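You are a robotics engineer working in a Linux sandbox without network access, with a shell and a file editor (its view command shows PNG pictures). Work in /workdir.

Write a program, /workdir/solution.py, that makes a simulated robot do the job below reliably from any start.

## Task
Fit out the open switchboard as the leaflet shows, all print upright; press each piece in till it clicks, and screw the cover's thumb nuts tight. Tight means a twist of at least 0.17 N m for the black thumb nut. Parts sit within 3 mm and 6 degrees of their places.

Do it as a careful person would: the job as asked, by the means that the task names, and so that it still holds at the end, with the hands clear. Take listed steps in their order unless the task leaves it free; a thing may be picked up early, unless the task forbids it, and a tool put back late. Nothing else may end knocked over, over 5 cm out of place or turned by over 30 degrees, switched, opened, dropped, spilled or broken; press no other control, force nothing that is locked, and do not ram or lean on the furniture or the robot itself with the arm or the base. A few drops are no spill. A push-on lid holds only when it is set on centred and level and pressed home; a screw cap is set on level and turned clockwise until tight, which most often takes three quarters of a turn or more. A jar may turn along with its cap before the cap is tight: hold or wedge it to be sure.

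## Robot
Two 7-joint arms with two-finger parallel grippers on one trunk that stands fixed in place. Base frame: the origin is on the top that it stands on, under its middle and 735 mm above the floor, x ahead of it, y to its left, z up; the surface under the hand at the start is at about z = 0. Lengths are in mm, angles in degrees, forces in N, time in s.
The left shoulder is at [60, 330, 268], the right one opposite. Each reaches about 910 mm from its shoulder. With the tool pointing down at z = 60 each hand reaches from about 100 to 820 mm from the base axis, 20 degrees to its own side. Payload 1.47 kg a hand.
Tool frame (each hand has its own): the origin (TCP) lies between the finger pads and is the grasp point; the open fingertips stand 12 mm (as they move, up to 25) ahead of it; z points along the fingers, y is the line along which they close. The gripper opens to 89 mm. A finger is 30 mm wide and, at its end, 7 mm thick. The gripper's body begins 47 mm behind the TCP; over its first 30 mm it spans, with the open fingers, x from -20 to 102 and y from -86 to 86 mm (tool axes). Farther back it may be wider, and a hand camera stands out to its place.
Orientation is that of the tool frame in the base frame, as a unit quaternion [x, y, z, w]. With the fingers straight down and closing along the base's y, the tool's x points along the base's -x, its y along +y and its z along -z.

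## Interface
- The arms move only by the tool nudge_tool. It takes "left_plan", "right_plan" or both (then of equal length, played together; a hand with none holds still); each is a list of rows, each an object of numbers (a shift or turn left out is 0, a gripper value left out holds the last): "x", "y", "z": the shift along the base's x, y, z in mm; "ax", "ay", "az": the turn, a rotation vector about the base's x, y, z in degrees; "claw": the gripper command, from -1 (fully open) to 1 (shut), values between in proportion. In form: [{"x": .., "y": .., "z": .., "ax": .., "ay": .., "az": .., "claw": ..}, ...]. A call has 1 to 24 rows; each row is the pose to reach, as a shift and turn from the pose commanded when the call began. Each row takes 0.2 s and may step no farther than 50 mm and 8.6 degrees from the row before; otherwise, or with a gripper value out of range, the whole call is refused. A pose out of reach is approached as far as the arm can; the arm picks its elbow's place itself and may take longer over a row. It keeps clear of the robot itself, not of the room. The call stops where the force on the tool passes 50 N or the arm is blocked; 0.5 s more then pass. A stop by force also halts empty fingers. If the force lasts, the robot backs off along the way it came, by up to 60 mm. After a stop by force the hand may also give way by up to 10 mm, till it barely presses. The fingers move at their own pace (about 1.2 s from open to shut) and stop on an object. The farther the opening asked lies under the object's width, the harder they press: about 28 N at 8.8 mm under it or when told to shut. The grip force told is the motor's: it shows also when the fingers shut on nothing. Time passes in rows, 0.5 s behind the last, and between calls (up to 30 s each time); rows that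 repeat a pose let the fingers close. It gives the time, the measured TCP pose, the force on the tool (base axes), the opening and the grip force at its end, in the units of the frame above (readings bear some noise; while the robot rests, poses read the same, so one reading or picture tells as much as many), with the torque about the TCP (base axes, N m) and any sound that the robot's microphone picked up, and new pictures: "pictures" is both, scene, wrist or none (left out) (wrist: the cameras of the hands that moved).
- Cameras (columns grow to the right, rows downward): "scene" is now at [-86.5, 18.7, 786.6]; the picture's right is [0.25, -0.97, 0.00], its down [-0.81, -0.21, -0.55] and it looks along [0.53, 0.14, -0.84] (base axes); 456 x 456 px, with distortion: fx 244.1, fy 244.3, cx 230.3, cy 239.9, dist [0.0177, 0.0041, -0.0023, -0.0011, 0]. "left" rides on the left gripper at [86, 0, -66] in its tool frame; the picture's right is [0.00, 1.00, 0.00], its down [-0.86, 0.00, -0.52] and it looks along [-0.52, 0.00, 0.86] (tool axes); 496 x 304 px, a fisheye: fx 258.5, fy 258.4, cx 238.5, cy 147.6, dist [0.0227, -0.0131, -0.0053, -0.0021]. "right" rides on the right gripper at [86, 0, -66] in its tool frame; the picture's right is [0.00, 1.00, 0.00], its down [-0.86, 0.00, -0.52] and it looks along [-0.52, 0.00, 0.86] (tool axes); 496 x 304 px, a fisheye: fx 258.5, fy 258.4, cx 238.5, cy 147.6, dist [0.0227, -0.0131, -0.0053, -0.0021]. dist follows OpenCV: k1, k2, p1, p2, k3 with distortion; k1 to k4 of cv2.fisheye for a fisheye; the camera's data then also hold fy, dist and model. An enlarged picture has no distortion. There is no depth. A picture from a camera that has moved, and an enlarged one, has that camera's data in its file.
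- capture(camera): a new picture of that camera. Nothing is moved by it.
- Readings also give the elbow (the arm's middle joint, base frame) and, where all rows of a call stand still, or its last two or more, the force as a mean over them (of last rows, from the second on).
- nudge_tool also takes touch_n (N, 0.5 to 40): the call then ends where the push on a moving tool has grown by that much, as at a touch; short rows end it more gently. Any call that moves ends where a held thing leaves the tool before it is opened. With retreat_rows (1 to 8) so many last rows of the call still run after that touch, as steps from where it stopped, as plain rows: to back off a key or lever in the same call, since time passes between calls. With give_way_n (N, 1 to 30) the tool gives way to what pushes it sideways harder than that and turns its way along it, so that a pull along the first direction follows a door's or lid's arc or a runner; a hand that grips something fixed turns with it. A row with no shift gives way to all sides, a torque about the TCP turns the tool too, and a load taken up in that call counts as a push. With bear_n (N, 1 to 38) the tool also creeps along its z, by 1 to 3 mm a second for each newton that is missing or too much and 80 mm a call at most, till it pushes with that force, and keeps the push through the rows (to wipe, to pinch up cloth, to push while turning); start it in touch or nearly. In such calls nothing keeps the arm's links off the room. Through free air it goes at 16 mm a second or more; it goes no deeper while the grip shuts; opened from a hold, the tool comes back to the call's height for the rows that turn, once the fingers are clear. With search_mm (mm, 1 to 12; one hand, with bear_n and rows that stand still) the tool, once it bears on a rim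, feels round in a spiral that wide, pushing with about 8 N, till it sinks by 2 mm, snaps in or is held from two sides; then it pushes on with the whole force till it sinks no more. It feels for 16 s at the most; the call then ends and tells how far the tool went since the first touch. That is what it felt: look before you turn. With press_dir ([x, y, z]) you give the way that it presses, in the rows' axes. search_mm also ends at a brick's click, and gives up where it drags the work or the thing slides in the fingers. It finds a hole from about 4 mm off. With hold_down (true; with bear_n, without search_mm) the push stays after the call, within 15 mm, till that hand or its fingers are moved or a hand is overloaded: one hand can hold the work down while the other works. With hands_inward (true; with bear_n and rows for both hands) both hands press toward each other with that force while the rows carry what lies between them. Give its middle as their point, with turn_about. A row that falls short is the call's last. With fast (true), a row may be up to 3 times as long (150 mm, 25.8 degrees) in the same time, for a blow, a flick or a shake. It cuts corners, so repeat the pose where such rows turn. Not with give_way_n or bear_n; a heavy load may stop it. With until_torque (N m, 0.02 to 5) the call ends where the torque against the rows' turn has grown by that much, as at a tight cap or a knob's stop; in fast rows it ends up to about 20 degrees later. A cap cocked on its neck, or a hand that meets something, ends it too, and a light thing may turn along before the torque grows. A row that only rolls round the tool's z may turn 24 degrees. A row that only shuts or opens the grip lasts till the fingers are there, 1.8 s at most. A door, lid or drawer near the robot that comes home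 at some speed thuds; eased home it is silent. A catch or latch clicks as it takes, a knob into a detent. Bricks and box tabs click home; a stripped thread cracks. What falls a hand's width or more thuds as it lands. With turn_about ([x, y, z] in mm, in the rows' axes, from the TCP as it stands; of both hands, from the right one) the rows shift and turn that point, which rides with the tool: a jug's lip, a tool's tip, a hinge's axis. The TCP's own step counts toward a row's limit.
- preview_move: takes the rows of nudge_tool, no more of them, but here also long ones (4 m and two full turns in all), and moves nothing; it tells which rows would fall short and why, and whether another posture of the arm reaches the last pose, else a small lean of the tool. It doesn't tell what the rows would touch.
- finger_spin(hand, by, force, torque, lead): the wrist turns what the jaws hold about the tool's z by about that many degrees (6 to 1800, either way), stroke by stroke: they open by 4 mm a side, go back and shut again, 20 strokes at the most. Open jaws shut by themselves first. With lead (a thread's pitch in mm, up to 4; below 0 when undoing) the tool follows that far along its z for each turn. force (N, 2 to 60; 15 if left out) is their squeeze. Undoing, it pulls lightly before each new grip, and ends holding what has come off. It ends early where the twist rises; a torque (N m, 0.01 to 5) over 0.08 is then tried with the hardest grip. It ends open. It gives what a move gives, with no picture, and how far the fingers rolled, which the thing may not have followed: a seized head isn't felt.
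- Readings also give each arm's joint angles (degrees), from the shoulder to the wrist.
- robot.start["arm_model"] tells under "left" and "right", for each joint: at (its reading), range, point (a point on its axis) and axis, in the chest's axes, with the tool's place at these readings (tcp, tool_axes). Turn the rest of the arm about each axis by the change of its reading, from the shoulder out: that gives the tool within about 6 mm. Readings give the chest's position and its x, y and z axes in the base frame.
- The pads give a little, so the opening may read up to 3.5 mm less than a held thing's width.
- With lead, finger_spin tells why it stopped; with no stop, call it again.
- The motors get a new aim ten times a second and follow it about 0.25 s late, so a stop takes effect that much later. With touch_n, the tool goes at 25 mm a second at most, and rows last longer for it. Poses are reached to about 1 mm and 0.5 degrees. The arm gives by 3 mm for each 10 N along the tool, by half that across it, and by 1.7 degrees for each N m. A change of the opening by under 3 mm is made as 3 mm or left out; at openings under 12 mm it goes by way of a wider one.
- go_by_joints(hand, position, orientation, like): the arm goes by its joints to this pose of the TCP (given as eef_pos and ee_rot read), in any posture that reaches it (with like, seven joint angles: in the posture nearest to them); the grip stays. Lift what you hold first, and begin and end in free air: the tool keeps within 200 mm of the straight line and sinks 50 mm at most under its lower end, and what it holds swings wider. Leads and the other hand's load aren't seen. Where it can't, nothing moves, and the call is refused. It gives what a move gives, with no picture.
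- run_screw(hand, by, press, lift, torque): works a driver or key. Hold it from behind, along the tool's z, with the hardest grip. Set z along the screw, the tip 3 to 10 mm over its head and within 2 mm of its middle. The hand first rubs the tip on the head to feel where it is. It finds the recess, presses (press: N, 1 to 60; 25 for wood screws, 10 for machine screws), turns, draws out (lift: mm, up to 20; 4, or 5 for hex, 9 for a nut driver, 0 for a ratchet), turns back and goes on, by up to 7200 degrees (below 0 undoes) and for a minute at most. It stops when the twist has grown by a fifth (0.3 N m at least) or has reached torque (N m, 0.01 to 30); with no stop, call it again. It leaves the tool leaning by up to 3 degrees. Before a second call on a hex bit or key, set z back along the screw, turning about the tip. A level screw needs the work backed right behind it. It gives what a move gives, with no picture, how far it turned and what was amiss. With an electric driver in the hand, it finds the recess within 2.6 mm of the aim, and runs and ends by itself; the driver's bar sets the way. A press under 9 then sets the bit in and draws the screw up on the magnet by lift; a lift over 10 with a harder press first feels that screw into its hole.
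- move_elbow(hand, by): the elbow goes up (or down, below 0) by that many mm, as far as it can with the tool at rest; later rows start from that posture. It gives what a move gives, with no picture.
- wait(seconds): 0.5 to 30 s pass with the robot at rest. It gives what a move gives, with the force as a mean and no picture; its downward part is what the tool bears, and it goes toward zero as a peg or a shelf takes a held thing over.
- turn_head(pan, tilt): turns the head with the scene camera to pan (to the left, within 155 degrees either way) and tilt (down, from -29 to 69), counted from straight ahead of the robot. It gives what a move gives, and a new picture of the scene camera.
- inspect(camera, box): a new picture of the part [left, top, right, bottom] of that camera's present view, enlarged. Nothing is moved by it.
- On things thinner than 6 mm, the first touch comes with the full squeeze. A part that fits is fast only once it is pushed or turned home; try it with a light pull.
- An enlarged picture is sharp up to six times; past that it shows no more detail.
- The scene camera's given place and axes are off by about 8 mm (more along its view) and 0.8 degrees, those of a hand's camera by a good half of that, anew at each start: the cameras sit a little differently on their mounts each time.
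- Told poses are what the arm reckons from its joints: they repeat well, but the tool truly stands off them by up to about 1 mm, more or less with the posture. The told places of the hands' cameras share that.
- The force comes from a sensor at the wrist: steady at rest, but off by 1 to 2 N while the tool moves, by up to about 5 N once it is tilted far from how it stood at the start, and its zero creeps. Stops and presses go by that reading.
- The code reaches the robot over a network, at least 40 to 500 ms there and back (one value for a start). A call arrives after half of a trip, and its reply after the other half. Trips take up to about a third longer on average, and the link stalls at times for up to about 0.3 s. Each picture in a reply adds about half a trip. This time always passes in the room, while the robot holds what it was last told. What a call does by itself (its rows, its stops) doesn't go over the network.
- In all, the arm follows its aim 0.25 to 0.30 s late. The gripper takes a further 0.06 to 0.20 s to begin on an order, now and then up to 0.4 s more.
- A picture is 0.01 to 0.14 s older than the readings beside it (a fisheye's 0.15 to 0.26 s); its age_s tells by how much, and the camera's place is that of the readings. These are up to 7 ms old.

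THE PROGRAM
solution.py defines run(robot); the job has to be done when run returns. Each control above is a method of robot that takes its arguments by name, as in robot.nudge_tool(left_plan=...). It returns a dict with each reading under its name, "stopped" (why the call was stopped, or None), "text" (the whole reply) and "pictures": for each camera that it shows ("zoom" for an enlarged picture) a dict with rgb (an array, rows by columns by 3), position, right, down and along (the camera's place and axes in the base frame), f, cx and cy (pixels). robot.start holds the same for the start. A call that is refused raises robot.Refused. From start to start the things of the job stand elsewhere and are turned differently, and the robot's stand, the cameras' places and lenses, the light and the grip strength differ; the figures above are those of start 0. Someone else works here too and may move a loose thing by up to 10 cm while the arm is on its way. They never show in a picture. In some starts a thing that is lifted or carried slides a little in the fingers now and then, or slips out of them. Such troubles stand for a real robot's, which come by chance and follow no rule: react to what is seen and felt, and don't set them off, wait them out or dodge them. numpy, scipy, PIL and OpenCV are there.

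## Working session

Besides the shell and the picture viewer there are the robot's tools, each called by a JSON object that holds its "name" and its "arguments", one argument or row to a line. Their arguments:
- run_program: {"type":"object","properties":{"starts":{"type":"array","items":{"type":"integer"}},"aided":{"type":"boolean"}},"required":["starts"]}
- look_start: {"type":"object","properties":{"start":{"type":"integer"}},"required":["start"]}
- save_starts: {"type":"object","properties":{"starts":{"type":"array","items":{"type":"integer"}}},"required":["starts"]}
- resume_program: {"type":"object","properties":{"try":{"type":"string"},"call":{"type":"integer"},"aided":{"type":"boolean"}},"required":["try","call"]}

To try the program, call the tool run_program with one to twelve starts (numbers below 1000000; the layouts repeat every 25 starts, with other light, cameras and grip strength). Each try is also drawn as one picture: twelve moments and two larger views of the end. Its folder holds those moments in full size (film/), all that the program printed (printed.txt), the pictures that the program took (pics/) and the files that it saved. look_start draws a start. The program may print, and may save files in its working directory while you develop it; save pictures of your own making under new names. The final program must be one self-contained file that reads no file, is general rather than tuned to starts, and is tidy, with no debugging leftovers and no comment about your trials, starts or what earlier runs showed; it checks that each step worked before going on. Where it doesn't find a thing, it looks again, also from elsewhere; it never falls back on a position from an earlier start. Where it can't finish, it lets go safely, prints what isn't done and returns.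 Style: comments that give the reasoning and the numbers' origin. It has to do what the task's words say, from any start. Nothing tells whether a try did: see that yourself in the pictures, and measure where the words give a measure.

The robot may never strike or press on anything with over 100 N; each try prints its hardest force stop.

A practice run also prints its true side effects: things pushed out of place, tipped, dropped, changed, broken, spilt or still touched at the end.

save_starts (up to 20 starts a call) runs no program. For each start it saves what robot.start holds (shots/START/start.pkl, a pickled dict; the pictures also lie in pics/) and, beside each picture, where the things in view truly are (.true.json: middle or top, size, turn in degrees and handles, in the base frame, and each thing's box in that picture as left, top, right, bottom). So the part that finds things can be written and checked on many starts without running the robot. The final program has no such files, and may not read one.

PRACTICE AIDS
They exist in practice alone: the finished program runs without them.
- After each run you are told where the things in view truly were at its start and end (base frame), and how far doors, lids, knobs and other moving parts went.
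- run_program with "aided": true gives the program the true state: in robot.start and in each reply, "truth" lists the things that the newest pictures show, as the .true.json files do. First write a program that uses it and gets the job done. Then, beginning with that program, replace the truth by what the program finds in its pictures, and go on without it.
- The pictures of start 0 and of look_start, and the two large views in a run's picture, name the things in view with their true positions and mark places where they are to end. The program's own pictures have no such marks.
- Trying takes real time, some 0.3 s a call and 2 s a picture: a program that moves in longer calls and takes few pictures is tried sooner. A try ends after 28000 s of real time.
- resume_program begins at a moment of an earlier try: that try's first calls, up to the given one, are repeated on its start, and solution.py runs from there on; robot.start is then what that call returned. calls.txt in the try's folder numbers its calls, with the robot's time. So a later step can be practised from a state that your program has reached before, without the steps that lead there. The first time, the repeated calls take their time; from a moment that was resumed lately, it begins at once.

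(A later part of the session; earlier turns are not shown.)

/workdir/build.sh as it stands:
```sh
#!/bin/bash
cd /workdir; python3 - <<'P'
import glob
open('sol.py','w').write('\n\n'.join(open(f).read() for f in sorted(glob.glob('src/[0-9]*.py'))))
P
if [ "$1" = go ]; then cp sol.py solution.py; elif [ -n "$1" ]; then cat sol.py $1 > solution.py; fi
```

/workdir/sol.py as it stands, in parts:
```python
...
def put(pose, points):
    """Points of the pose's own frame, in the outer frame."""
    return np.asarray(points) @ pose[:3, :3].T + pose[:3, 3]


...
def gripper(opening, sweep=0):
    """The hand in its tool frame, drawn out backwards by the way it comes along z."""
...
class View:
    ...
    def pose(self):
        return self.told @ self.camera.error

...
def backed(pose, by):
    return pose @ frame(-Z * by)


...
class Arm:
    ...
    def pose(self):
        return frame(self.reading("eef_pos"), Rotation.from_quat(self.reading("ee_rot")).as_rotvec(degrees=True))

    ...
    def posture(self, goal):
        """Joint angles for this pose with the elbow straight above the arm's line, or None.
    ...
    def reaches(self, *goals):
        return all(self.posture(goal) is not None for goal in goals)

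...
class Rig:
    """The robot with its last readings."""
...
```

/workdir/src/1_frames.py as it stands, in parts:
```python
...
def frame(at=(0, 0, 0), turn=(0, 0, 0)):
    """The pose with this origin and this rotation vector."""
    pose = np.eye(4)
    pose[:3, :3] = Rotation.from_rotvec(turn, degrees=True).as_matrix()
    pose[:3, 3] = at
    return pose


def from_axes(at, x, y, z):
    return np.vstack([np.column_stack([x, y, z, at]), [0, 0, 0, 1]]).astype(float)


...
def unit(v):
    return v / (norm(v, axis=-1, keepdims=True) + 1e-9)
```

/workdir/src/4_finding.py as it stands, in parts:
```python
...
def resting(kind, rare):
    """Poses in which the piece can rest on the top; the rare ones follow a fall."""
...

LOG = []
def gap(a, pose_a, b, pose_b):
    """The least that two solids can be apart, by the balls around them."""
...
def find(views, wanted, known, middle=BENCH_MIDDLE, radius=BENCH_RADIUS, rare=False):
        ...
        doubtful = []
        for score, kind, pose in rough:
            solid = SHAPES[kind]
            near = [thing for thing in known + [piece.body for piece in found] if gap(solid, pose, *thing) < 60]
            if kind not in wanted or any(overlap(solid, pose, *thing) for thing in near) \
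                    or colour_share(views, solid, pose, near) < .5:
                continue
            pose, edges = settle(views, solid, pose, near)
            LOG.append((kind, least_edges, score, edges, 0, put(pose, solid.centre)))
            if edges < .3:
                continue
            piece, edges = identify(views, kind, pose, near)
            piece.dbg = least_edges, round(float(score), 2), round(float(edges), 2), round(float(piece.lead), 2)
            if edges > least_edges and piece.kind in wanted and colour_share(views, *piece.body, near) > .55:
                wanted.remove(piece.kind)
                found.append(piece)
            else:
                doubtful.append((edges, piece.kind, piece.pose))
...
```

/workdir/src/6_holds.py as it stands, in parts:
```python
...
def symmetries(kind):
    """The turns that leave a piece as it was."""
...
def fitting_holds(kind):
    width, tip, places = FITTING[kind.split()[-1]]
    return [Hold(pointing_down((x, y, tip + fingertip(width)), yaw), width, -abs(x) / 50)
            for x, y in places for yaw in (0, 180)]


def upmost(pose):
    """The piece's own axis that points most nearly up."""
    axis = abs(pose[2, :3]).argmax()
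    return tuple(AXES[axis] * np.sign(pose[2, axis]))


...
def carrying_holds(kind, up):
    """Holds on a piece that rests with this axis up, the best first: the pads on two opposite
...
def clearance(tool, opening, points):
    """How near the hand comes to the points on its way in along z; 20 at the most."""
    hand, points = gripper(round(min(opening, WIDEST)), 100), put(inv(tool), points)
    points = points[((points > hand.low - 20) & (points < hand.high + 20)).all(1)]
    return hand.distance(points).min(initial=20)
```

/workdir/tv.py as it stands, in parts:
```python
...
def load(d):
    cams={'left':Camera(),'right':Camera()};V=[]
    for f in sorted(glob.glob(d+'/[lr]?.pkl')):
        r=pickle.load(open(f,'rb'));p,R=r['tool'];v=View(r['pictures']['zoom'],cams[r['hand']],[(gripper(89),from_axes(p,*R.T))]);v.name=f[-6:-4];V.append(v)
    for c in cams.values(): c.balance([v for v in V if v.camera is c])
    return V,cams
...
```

View /workdir/start0/pics/000_scene.png

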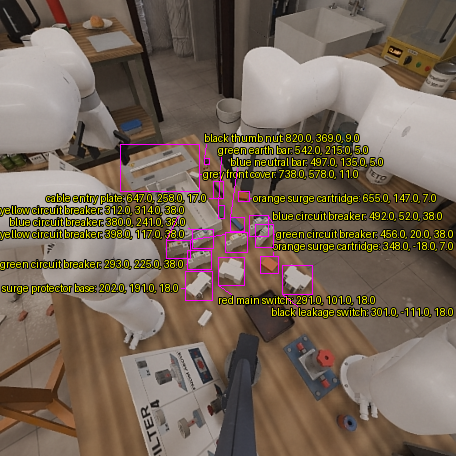

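View /workdir/v/leaf0.png

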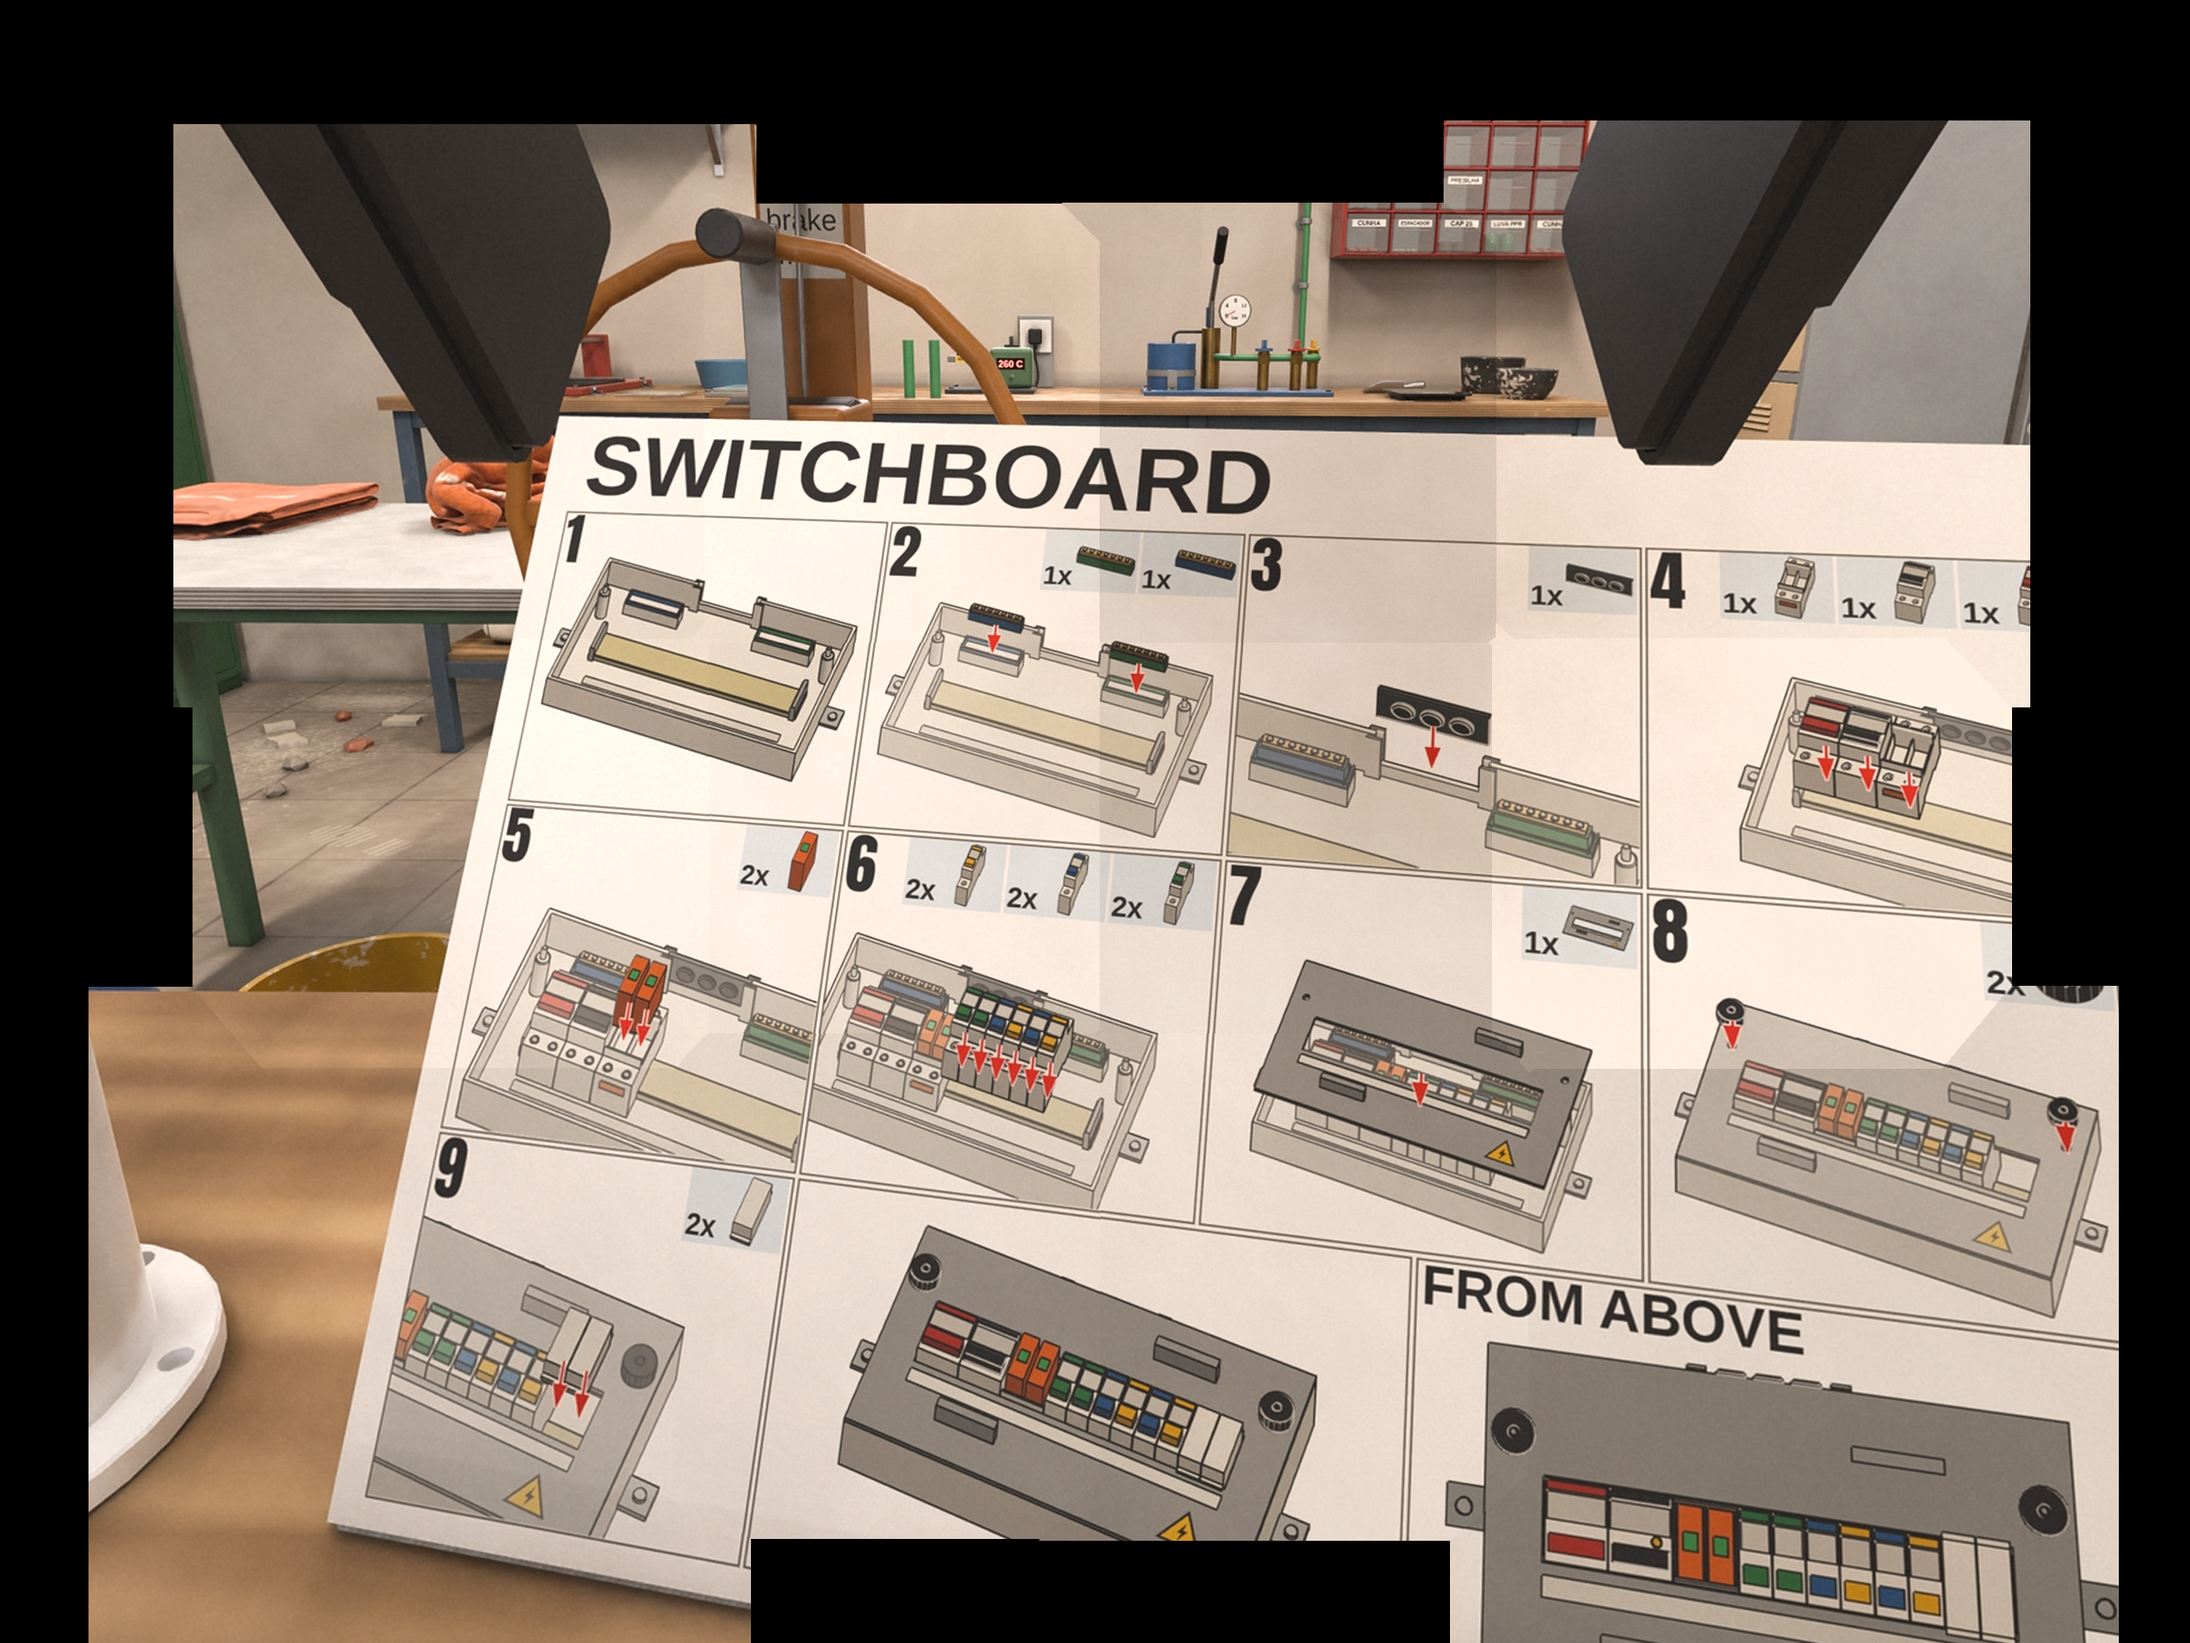

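```bash
cd /workdir && cat base.py mont.py lay.py; cat solution.py | head -60; ls runs/012_start7; cat runs/012_start7/calls.txt | head -40; cat runs/013*/printed.txt | head -40
```

```text
import numpy as np, pickle, cv2
from scipy.spatial.transform import Rotation as Rot
DOWN=np.array([[-1,0,0],[0,1,0],[0,0,-1.]])
def Rz(a): return Rot.from_euler('z',a,degrees=True).as_matrix()
def Ry(a): return Rot.from_euler('y',a,degrees=True).as_matrix()
def Rx(a): return Rot.from_euler('x',a,degrees=True).as_matrix()
def down(yaw,tilt=0): return Rz(yaw)@Ry(-tilt)@DOWN
def quat(R): return Rot.from_matrix(R).as_quat().tolist()
class B:
    def __init__(s,robot):
        s.r=robot; s.last=robot.start; s.n=0
    def pose(s,h):
        return np.array(s.last[h+'_eef_pos']),Rot.from_quat(s.last[h+'_ee_rot']).as_matrix()
    def call(s,name,**k):
        r=getattr(s.r,name)(**k)
        if 'left_eef_pos' in r: s.last=r
        return r
    def joints(s,h,p,R,**k):
        try:
            r=s.call('go_by_joints',hand=h,position=list(map(float,p)),orientation=quat(R),**k)
            pass
        except s.r.Refused as e: print('refused',e)
    def move(s,h,p,R=None,claw=None,step=45,**k):
        p0,R0=s.pose(h)
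        if R is None:R=R0
        d=np.array(p,float)-p0; rv=Rot.from_matrix(R@R0.T).as_rotvec(degrees=True)
        n=max(1,int(np.ceil(max(np.linalg.norm(d)/step,np.linalg.norm(rv)/8))))
        rows=[]
        for i in range(1,n+1):
            a=d*i/n;b=rv*i/n
            row=dict(x=a[0],y=a[1],z=a[2],ax=b[0],ay=b[1],az=b[2])
            if claw is not None: row['claw']=claw
            rows.append({q:float(w) for q,w in row.items()})
        r=s.call('nudge_tool',**{h+'_plan':rows},**k)
        pass
        return r
    def save(s,name,r):
        pickle.dump(r,open(name+'.pkl','wb'))
        for c,p in r['pictures'].items():
            cv2.imwrite(f'{name}_{c}.png',p['rgb'][:,:,::-1])
CAMP=np.array([86.,0,-66])
def fish(p,P):
    q=(np.atleast_2d(P)-p['position'])@np.array([p['right'],p['down'],p['along']]).T
    r=np.hypot(q[:,0],q[:,1])+1e-9; t=np.arctan2(r,q[:,2]); k=p['dist']
    td=t*(1+k[0]*t**2+k[1]*t**4+k[2]*t**6+k[3]*t**8)
    return np.c_[q[:,0]/r*td*p['f']+p['cx'],q[:,1]/r*td*p['fy']+p['cy']]
def uv(u,v,z=0): return np.array([(u-v)*.70711,(u+v)*.70711,z])
class C(B):
    def __init__(s,robot):
        B.__init__(s,robot); s.cam={}
        for h in('left','right'):
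            p=robot.start['pictures'][h]; t,R=s.pose(h)
            s.cam[h]=(R.T@(p['position']-t),R.T@np.array([p['right'],p['down'],p['along']]).T,p)
    def now(s,h):
        t,R=s.pose(h); c,A,p=s.cam[h]; A=R@A
        return dict(p,position=t+R@c,right=A[:,0],down=A[:,1],along=A[:,2])
    def aim(s,target,dist,yaw,lean,up=8):
        # camera `dist` from target, sight line leaning `lean` from vertical; target `up` deg above picture centre
        R=down(yaw,lean-31+up); d=Rz(yaw)@np.array([np.sin(np.radians(lean)),0,-np.cos(np.radians(lean))])
        return np.array(target)-d*dist-R@CAMP,R
    def zoom(s,h,P,size,name):
        c=s.now(h); x,y=fish(c,P)[0]; w=size/np.linalg.norm(P-c['position'])*c['f']/2
        box=[int(max(0,x-w)),int(max(0,y-w)),int(min(496,x+w)),int(min(304,y+w))]
        try: r=s.r.inspect(camera=h,box=box)
        except s.r.Refused as e: print(name,box,e); return
        r['tool']=s.pose(h); r['hand']=h; r['q']=s.last[h+'_joint angles']; s.save(name,r)
import sys,cv2,numpy as np
def mont(files,out,cols=3,scale=1.0,labels=True):
    ims=[cv2.imread(f) if isinstance(f,str) else f for f in files]
    ims=[cv2.resize(i,None,fx=scale,fy=scale,interpolation=cv2.INTER_CUBIC if scale>1 else cv2.INTER_AREA) for i in ims]
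    h=max(i.shape[0] for i in ims);w=max(i.shape[1] for i in ims)
    rows=(len(ims)+cols-1)//cols
    M=np.zeros((rows*h,cols*w,3),np.uint8)
    for k,i in enumerate(ims):
        r,c=divmod(k,cols)
        M[r*h:r*h+i.shape[0],c*w:c*w+i.shape[1]]=i
        if labels and isinstance(files[k],str):
            cv2.putText(M,'/'.join(files[k].split('/')[-3::2])[-30:],(c*w+3,r*h+12),0,0.4,(0,255,255),1)
    cv2.imwrite(out,M)
if __name__=='__main__':
    mont(sys.argv[4:],sys.argv[1],int(sys.argv[2]),float(sys.argv[3]))
import json,cv2,numpy as np,collections
def truth(s):
    T={}
    for c in ('scene','left','right'):
        for t in json.load(open(f'shots/{s}/pics/000_{c}.true.json'))['things']:
            T[(t['name'],tuple(t['centre']))]=t
    return list(T.values())
if __name__=='__main__':
    D=collections.defaultdict(list)
    for s in range(25):
        T=truth(s)
        print(s,len(T),''.join(t['name'][0] for t in T if 'breaker' in t['name']),end=' | ')
        for t in T: D[t['name']].append((s,t))
    print()
    for n,L in D.items():
        c=np.array([t['centre'] for s,t in L])
        u=(c[:,0]+c[:,1])*.7071;v=(c[:,1]-c[:,0])*.7071
        print(n,len(L),'u',u.min().round(),u.max().round(),'v',v.min().round(),v.max().round())
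        print('    poses',dict(collections.Counter((t['tilt'],tuple(t['foot_top_z'])) for s,t in L)))
        print('    odd',[(s,t['tilt'],t['foot_top_z']) for s,t in L if t['tilt'] not in (0,90) or t['foot_top_z'][0]>1])
        print('    yaw',sorted(int(t['yaw']) for s,t in L))
import numpy as np, pickle, cv2
from scipy.spatial.transform import Rotation as Rot
DOWN=np.array([[-1,0,0],[0,1,0],[0,0,-1.]])
def Rz(a): return Rot.from_euler('z',a,degrees=True).as_matrix()
def Ry(a): return Rot.from_euler('y',a,degrees=True).as_matrix()
def Rx(a): return Rot.from_euler('x',a,degrees=True).as_matrix()
def down(yaw,tilt=0): return Rz(yaw)@Ry(-tilt)@DOWN
def quat(R): return Rot.from_matrix(R).as_quat().tolist()
class B:
    def __init__(s,robot):
        s.r=robot; s.last=robot.start; s.n=0
    def pose(s,h):
        return np.array(s.last[h+'_eef_pos']),Rot.from_quat(s.last[h+'_ee_rot']).as_matrix()
    def call(s,name,**k):
        r=getattr(s.r,name)(**k)
        if 'left_eef_pos' in r: s.last=r
        return r
    def joints(s,h,p,R,**k):
        try:
            r=s.call('go_by_joints',hand=h,position=list(map(float,p)),orientation=quat(R),**k)
            pass
        except s.r.Refused as e: print('refused',e)
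    def move(s,h,p,R=None,claw=None,step=45,**k):
        p0,R0=s.pose(h)
        if R is None:R=R0
        d=np.array(p,float)-p0; rv=Rot.from_matrix(R@R0.T).as_rotvec(degrees=True)
        n=max(1,int(np.ceil(max(np.linalg.norm(d)/step,np.linalg.norm(rv)/8))))
        rows=[]
        for i in range(1,n+1):
            a=d*i/n;b=rv*i/n
            row=dict(x=a[0],y=a[1],z=a[2],ax=b[0],ay=b[1],az=b[2])
            if claw is not None: row['claw']=claw
            rows.append({q:float(w) for q,w in row.items()})
        r=s.call('nudge_tool',**{h+'_plan':rows},**k)
        pass
        return r
    def save(s,name,r):
        pickle.dump(r,open(name+'.pkl','wb'))
        for c,p in r['pictures'].items():
            cv2.imwrite(f'{name}_{c}.png',p['rgb'][:,:,::-1])
CAMP=np.array([86.,0,-66])
def fish(p,P):
    q=(np.atleast_2d(P)-p['position'])@np.array([p['right'],p['down'],p['along']]).T
    r=np.hypot(q[:,0],q[:,1])+1e-9; t=np.arctan2(r,q[:,2]); k=p['dist']
    td=t*(1+k[0]*t**2+k[1]*t**4+k[2]*t**6+k[3]*t**8)
    return np.c_[q[:,0]/r*td*p['f']+p['cx'],q[:,1]/r*td*p['fy']+p['cy']]
def uv(u,v,z=0): return np.array([(u-v)*.70711,(u+v)*.70711,z])
class C(B):
    def __init__(s,robot):
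        B.__init__(s,robot); s.cam={}
        for h in('left','right'):
            p=robot.start['pictures'][h]; t,R=s.pose(h)
            s.cam[h]=(R.T@(p['position']-t),R.T@np.array([p['right'],p['down'],p['along']]).T,p)
    def now(s,h):
        t,R=s.pose(h); c,A,p=s.cam[h]; A=R@A
        return dict(p,position=t+R@c,right=A[:,0],down=A[:,1],along=A[:,2])
    def aim(s,target,dist,yaw,lean,up=8):
        # camera `dist` from target, sight line leaning `lean` from vertical; target `up` deg above picture centre
        R=down(yaw,lean-31+up); d=Rz(yaw)@np.array([np.sin(np.radians(lean)),0,-np.cos(np.radians(lean))])
        return np.array(target)-d*dist-R@CAMP,R
calls.txt
film
film.png
l0.pkl
l1.pkl
l2.pkl
l3.pkl
l4.pkl
l5.pkl
l6.pkl
l7.pkl
log.pkl
pics
printed.txt
r0.pkl
r1.pkl
r2.pkl
r3.pkl
solution.py
1 2.6 s nudge_tool
2 2.8 s inspect
3 3.0 s inspect
4 6.4 s nudge_tool
5 6.6 s inspect
6 6.8 s inspect
7 9.6 s nudge_tool
8 9.8 s inspect
9 10.0 s inspect
10 11.8 s nudge_tool
11 12.0 s inspect
12 12.2 s inspect
13 15.8 s nudge_tool
14 16.0 s inspect
15 17.8 s nudge_tool
16 17.9 s inspect
17 20.3 s nudge_tool
18 20.5 s inspect
19 22.3 s nudge_tool
20 22.4 s inspect
wait 1.1 real 1.0 [-48.9 -40.8  26.6 129.5  17.1  88.2 151.3] [355.1, 379.0, 337.3] None
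roll46 1.2 real 1.0 [-36.3 -37.6  18.6 130.   11.3  86.2 111.6] [355.2, 379.2, 336.9] None
back 1.1 real 1.1 [-48.4 -40.8  26.3 129.6  16.9  88.1 152.1] [355.0, 378.9, 337.0] None
elbow 1.4 real 1.1 [-23.5 -35.7   9.9 130.2   5.8  85.1 164.2] [355.0, 379.1, 337.1] None
   goal [684.  384.5 478.7] [ 0.5  0.  -0.9]
joints 3.4 real 3.0 [-8.1 10.3  3.7 74.6 -1.  65.4 40.6] [684.0, 384.2, 478.1] None
   goal [683.9 384.5 478.7] [ 0.5  0.  -0.9]
joints 4.4 real 5.5 [  -6.1   10.1    1.4   74.8   -0.4   65.2 -139.5] [683.8, 384.2, 478.3] None
   goal [683.9 384.5 478.7] [ 0.5  0.  -0.9]
joints 1.4 real 1.3 [  -4.9   10.1    0.    74.9   -0.3   65.1 -119.9] [683.8, 384.3, 478.4] None
   goal [ 188.3  222.4 1024.2] [ 0.8 -0.6  0.2]
joints 2.6 real 3.9 [  40.1  -25.3   -0.1   40.8    0.    64.5 -120.2] [189.8, 221.5, 1023.5] None
   goal [ 188.3  222.4 1024.2] [ 0.8 -0.6  0.2]
joints 7.0 real 6.4 [ 35.9 -24.9  -0.6  39.8   5.   65.4 148.4] [187.8, 222.6, 1024.0] None
   goal [684.  384.5 478.7] [ 0.5  0.  -0.9]
joints 3.2 real 4.0 [-4.4 10.  -0.8 75.1  0.2 64.8 39.8] [684.4, 384.8, 478.6] None
   goal [700.9 386.  543. ] [ 0.6  0.1 -0.8]
joints 1.0 real 1.1 [-4.2 10.  -0.9 70.1  0.1 60.  39.9] [701.1, 386.3, 541.7] None
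   goal [ 205.5  332.3 1046.7] [ 0.9 -0.2  0.3]
joints 2.1 real 1.9 [ 47.8 -30.1  -0.7  45.  -36.8  59.4  39.1] [204.4, 334.1, 1046.8] None
time_s: 29.9
left_eef_pos: [204.4, 334.1, 1046.8]
left_ee_rot: [0.581, 0.081, 0.75, 0.305]
left_ft_force: [-0.1, -0.3, -0.3]
left_moment: [-0.02, -0.04, 0.03]
left_opening: 88.8
left_grasp_force: 0.0
left_joint angles: [47.8, -30.1, -0.7, 45.0, -36.8, 59.4, 39.1]
left_elbow: [-8.0, 406.1, 548.0]
right_eef_pos: [455.3, 85.9, 301.1]
right_ee_rot: [0.0, 1.0, 0.001, 0.0]
right_ft_force: [0.1, 0.2, 0.2]
right_moment: [-0.03, 0.01, 0.0]
right_opening: 88.8
right_grasp_force: 0.1
right_joint angles: [42.9, 19.5, 4.5, 79.8, -1.5, 80.6, -132.6]
right_elbow: [164.9, -227.0, 526.9]
chest position: [0.1, 0.1, 267.9]
chest axes: [[1.0, 0.0001, 0.0], [-0.0001, 1.0, 0.0], [0.0, 0.0, 1.0]]
head pan, tilt: [13.2, 57.0]
```

```bash
cd /workdir && python3 - <<'E'
import re
s=open('src/4_finding.py').read()
s=s.replace("LOG = []\n","").replace("            LOG.append((kind, least_edges, score, edges, 0, put(pose, solid.centre)))\n","")
s=re.sub(r"            piece.dbg = .*\n","",s)
open('src/4_finding.py','w').write(s)
E
cat >> src/6_holds.py <<'E'


def hands_apart(give, take):
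    """The room between two hands on one piece, as the one comes and the other goes."""
    return min(clearance(moving.pose, moving.width + 12, put(still.pose, gripper(round(still.width)).skin))
               for moving, still in ((give, take), (take, give)))


def meetings(give, take):
    """Poses of the piece for a handover between the arms: the hands lean alike from either
    side, above anything on the top."""
    across, down = unit(take.pose[:3, 2] - give.pose[:3, 2]), take.pose[:3, 2] + give.pose[:3, 2]
    for down in [unit(down)] if norm(down) > .1 else [take.pose[:3, 0], -take.pose[:3, 0]]:
        between = from_axes(take.pose[:3, 3], np.cross(across, down), -across, -down)
        for yaw in (0, -25, 25):
            yield frame((340, 30, 180), Z * yaw) @ inv(between)
E
./build.sh; cat > t12.py <<'E'
from tv import *
class R: pass
rb=R(); rb.start=pickle.load(open('shots/7/start.pkl','rb'))
rig=Rig(rb)
for kind in ['main switch','surge base','cartridge','blank','blue bar','entry plate','green breaker','nut']:
  for rest in resting(kind,True):
    up=upmost(rest); t=time.time(); out=[]
    for g in carrying_holds(kind,up)[:150]:
        for si,sym in enumerate(symmetries(kind)):
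            for h in fitting_holds(kind):
                take=h._replace(pose=sym@h.pose)
                if take.pose[:3,2]@g.pose[:3,2]>.5: continue
                r=hands_apart(g,take)
                if r>1.5:
                    ms=[rig.left.reaches(m@take.pose,backed(m@take.pose,100)) and rig.right.reaches(m@g.pose,backed(m@g.pose,100)) for m in meetings(g,take)]
                    out.append((round(g.merit,2),g.width,round(r,1),''.join('01'[x] for x in ms)))
        if len(out)>5:break
    print(kind,np.array(up),round(time.time()-t,1),[tuple(map(str,o)) for o in out[:5]])
E
python3 t12.py | tr -d "'"
```

```text
main switch [0. 0. 1.] 1.0 []
main switch [1. 0. 0.] 0.8 [(0.86, 80.0, 2.3, 100), (0.86, 80.0, 2.3, 100), (0.86, 80.0, 2.3, 100), (0.86, 80.0, 2.3, 100), (0.86, 80.0, 2.3, 100)]
main switch [-1. -0. -0.] 0.8 [(0.86, 80.0, 2.3, 100), (0.86, 80.0, 2.3, 100), (0.86, 80.0, 2.3, 100), (0.86, 80.0, 2.3, 100), (0.86, 80.0, 2.3, 100)]
main switch [0. 1. 0.] 0.7 [(0.93, 35.6, 2.0, 100), (0.93, 35.6, 2.0, 100), (0.93, 35.6, 2.0, 100), (0.93, 35.6, 2.0, 100), (0.86, 35.6, 2.0, 100)]
main switch [-0. -1. -0.] 0.6 [(0.93, 35.6, 2.0, 100), (0.93, 35.6, 2.0, 100), (0.93, 35.6, 2.0, 100), (0.93, 35.6, 2.0, 100), (0.86, 35.6, 2.0, 100)]
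surge base [0. 0. 1.] 1.2 []
surge base [1. 0. 0.] 1.1 [(0.96, 80.0, 6.2, 100), (0.96, 80.0, 6.2, 100), (0.96, 80.0, 6.2, 100), (0.96, 80.0, 6.2, 100), (0.96, 80.0, 6.2, 100)]
surge base [-1. -0. -0.] 1.1 [(0.96, 80.0, 6.2, 100), (0.96, 80.0, 6.2, 100), (0.96, 80.0, 6.2, 100), (0.96, 80.0, 6.2, 100), (0.96, 80.0, 6.2, 100)]
surge base [0. 1. 0.] 0.8 [(0.96, 35.6, 4.7, 100), (0.96, 35.6, 4.7, 100), (0.96, 35.6, 4.7, 100), (0.96, 35.6, 4.7, 100), (0.96, 35.6, 4.7, 100)]
surge base [-0. -1. -0.] 0.8 [(0.96, 35.6, 4.7, 100), (0.96, 35.6, 4.7, 100), (0.96, 35.6, 4.7, 100), (0.96, 35.6, 4.7, 100), (0.96, 35.6, 4.7, 100)]
surge base [-0. -0. -1.] 1.6 [(1.0, 35.6, 11.0, 100100), (1.0, 35.6, 11.0, 100100), (1.0, 35.6, 20.0, 100100), (1.0, 35.6, 20.0, 100100), (1.0, 80.0, 19.7, 100100)]
cartridge [0. 0. 1.] 0.4 []
cartridge [1. 0. 0.] 0.3 [(1.0, 49.8, 4.5, 100), (1.0, 49.8, 4.5, 100), (1.0, 49.8, 4.5, 100), (1.0, 49.8, 4.5, 100), (1.0, 49.8, 4.5, 100)]
cartridge [0. 1. 0.] 0.7 [(0.63, 13.8, 4.1, 100), (0.63, 13.8, 4.1, 100), (0.63, 13.8, 4.1, 100), (0.63, 13.8, 4.1, 100), (0.63, 13.8, 4.1, 100)]
blank [0. 0. 1.] 0.3 []
blank [1. 0. 0.] 0.4 [(1.0, 23.0, 7.5, 000), (1.0, 23.0, 7.5, 000), (1.0, 23.0, 7.5, 000), (1.0, 23.0, 7.5, 000), (1.0, 23.0, 7.5, 000)]
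blank [0. 1. 0.] 1.2 [(0.34, 17.0, 7.5, 100), (0.34, 17.0, 7.5, 100), (0.34, 17.0, 7.5, 100), (0.34, 17.0, 7.5, 100), (0.34, 17.0, 7.5, 100)]
blue bar [0. 0. 1.] 0.2 []
blue bar [0. 1. 0.] 0.2 [(0.35, 64.0, 17.0, 100), (0.35, 64.0, 17.0, 100), (0.35, 64.0, 7.0, 100), (0.35, 64.0, 7.0, 100), (0.35, 64.0, 7.0, 100)]
blue bar [1. 0. 0.] 0.4 [(0.69, 11.0, 2.7, 100), (0.69, 11.0, 12.7, 100), (0.69, 11.0, 6.6, 100), (0.69, 11.0, 2.7, 100), (0.69, 11.0, 6.6, 100)]
entry plate [0. 0. 1.] 1.3 [(0.43, 80.0, 20.0, 100100), (0.43, 80.0, 20.0, 100100), (0.43, 80.0, 15.0, 100100), (0.43, 80.0, 15.0, 100100), (0.43, 80.0, 15.0, 100100)]
entry plate [0. 1. 0.] 0.3 [(0.41, 80.0, 20.0, 100), (0.41, 80.0, 20.0, 100), (0.41, 80.0, 15.0, 100), (0.41, 80.0, 15.0, 100), (0.41, 80.0, 15.0, 100)]
entry plate [1. 0. 0.] 0.6 [(0.65, 10.0, 6.9, 100), (0.65, 10.0, 6.9, 100), (0.65, 10.0, 6.9, 100), (0.65, 10.0, 6.9, 100), (0.65, 10.0, 6.9, 100)]
green breaker [0. 0. 1.] 0.5 []
green breaker [1. 0. 0.] 0.4 [(0.86, 80.0, 2.3, 100), (0.86, 80.0, 2.3, 100), (0.86, 80.0, 2.3, 100), (0.86, 80.0, 2.3, 100), (0.86, 80.0, 2.3, 100)]
green breaker [-1. -0. -0.] 0.4 [(0.86, 80.0, 2.3, 100), (0.86, 80.0, 2.3, 100), (0.86, 80.0, 2.3, 100), (0.86, 80.0, 2.3, 100), (0.86, 80.0, 2.3, 100)]
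green breaker [0. 1. 0.] 0.6 [(0.17, 17.6, 9.3, 100), (0.17, 17.6, 9.3, 100), (0.17, 17.6, 9.3, 100), (0.17, 17.6, 9.3, 100), (0.17, 17.6, 9.3, 100)]
green breaker [-0. -1. -0.] 0.6 [(0.17, 17.6, 9.3, 100), (0.17, 17.6, 9.3, 100), (0.17, 17.6, 9.3, 100), (0.17, 17.6, 9.3, 100), (0.17, 17.6, 9.3, 100)]
nut [0. 0. 1.] 0.4 []
nut [1. 0. 0.] 4.1 []
```

```bash
cd /workdir && cat > t13.py <<'E'
from tv import *
class R: pass
rb=R(); rb.start=pickle.load(open('shots/7/start.pkl','rb'))
rig=Rig(rb)
for kind in ['main switch','blank']:
    g=carrying_holds(kind,(1.,0,0))[0]
    for take in fitting_holds(kind):
        print(kind,hands_apart(g,take))
        for m in meetings(g,take):
            print('  ',(m@take.pose)[:3,2],rig.left.posture(m@take.pose),rig.left.posture(backed(m@take.pose,100)),rig.right.posture(m@g.pose),rig.right.posture(backed(m@g.pose,100)))
E
python3 t13.py
```

```text
main switch -1.5
   [ 0.   -0.71 -0.71] [ 34.67 -18.22   0.   153.54  70.07  38.24  69.14] [ 17.72 -33.77   0.   153.87  53.2   57.28  78.44] [  41.59  -11.15    0.    149.32   77.04   32.85 -113.21] [  26.92  -29.12    0.    153.32   57.29   48.52 -100.19]
   [-0.3  -0.64 -0.71] [ 26.58  -6.98   0.   140.77  54.87  59.79  56.62] [ 13.47 -12.26   0.   133.8   45.69  75.57  59.57] None None
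   [ 0.3  -0.64 -0.71] None None [  32.07   -0.46    0.    136.23   58.46   55.42 -122.8 ] [  19.67   -7.54    0.    131.66   48.53   69.97 -118.67]
main switch -13.999999999999991
   [ 0.   -0.71 -0.71] [  34.64  -18.22    0.    153.56   70.06   38.26 -110.86] [  17.71  -33.76    0.    153.87   53.2    57.28 -101.57] [  41.59  -11.15    0.    149.32   77.04   32.85 -113.21] [  26.92  -29.12    0.    153.32   57.29   48.52 -100.19]
   [-0.3  -0.64 -0.71] [  26.57   -6.97    0.    140.77   54.87   59.79 -123.38] [  13.46  -12.25    0.    133.8    45.68   75.57 -120.44] None None
   [ 0.3  -0.64 -0.71] None None [  32.07   -0.46    0.    136.23   58.46   55.42 -122.8 ] [  19.67   -7.54    0.    131.66   48.53   69.97 -118.67]
blank 7.4999999999999964
   [ 0.   -0.71 -0.71] [ 34.67 -18.22   0.   153.54  70.07  38.24  69.14] [ 17.72 -33.77   0.   153.87  53.2   57.28  78.44] [ 40.93 -12.25   0.   149.75  75.71  33.44 157.79] None
   [-0.3  -0.64 -0.71] [ 26.58  -6.98   0.   140.77  54.87  59.79  56.62] [ 13.47 -12.26   0.   133.8   45.69  75.57  59.57] None None
   [ 0.3  -0.64 -0.71] None None [ 31.4   -1.     0.   136.13  57.78  56.15 147.57] [ 19.02  -7.76   0.   131.19  48.12  70.83 151.48]
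blank 7.499999999999993
   [ 0.   -0.71 -0.71] [  34.64  -18.22    0.    153.56   70.06   38.26 -110.86] [  17.71  -33.76    0.    153.87   53.2    57.28 -101.57] [ 40.93 -12.25   0.   149.75  75.71  33.44 157.79] None
   [-0.3  -0.64 -0.71] [  26.57   -6.97    0.    140.77   54.87   59.79 -123.38] [  13.46  -12.25    0.    133.8    45.68   75.57 -120.44] None None
   [ 0.3  -0.64 -0.71] None None [ 31.4   -1.     0.   136.13  57.78  56.15 147.57] [ 19.02  -7.76   0.   131.19  48.12  70.83 151.48]
```

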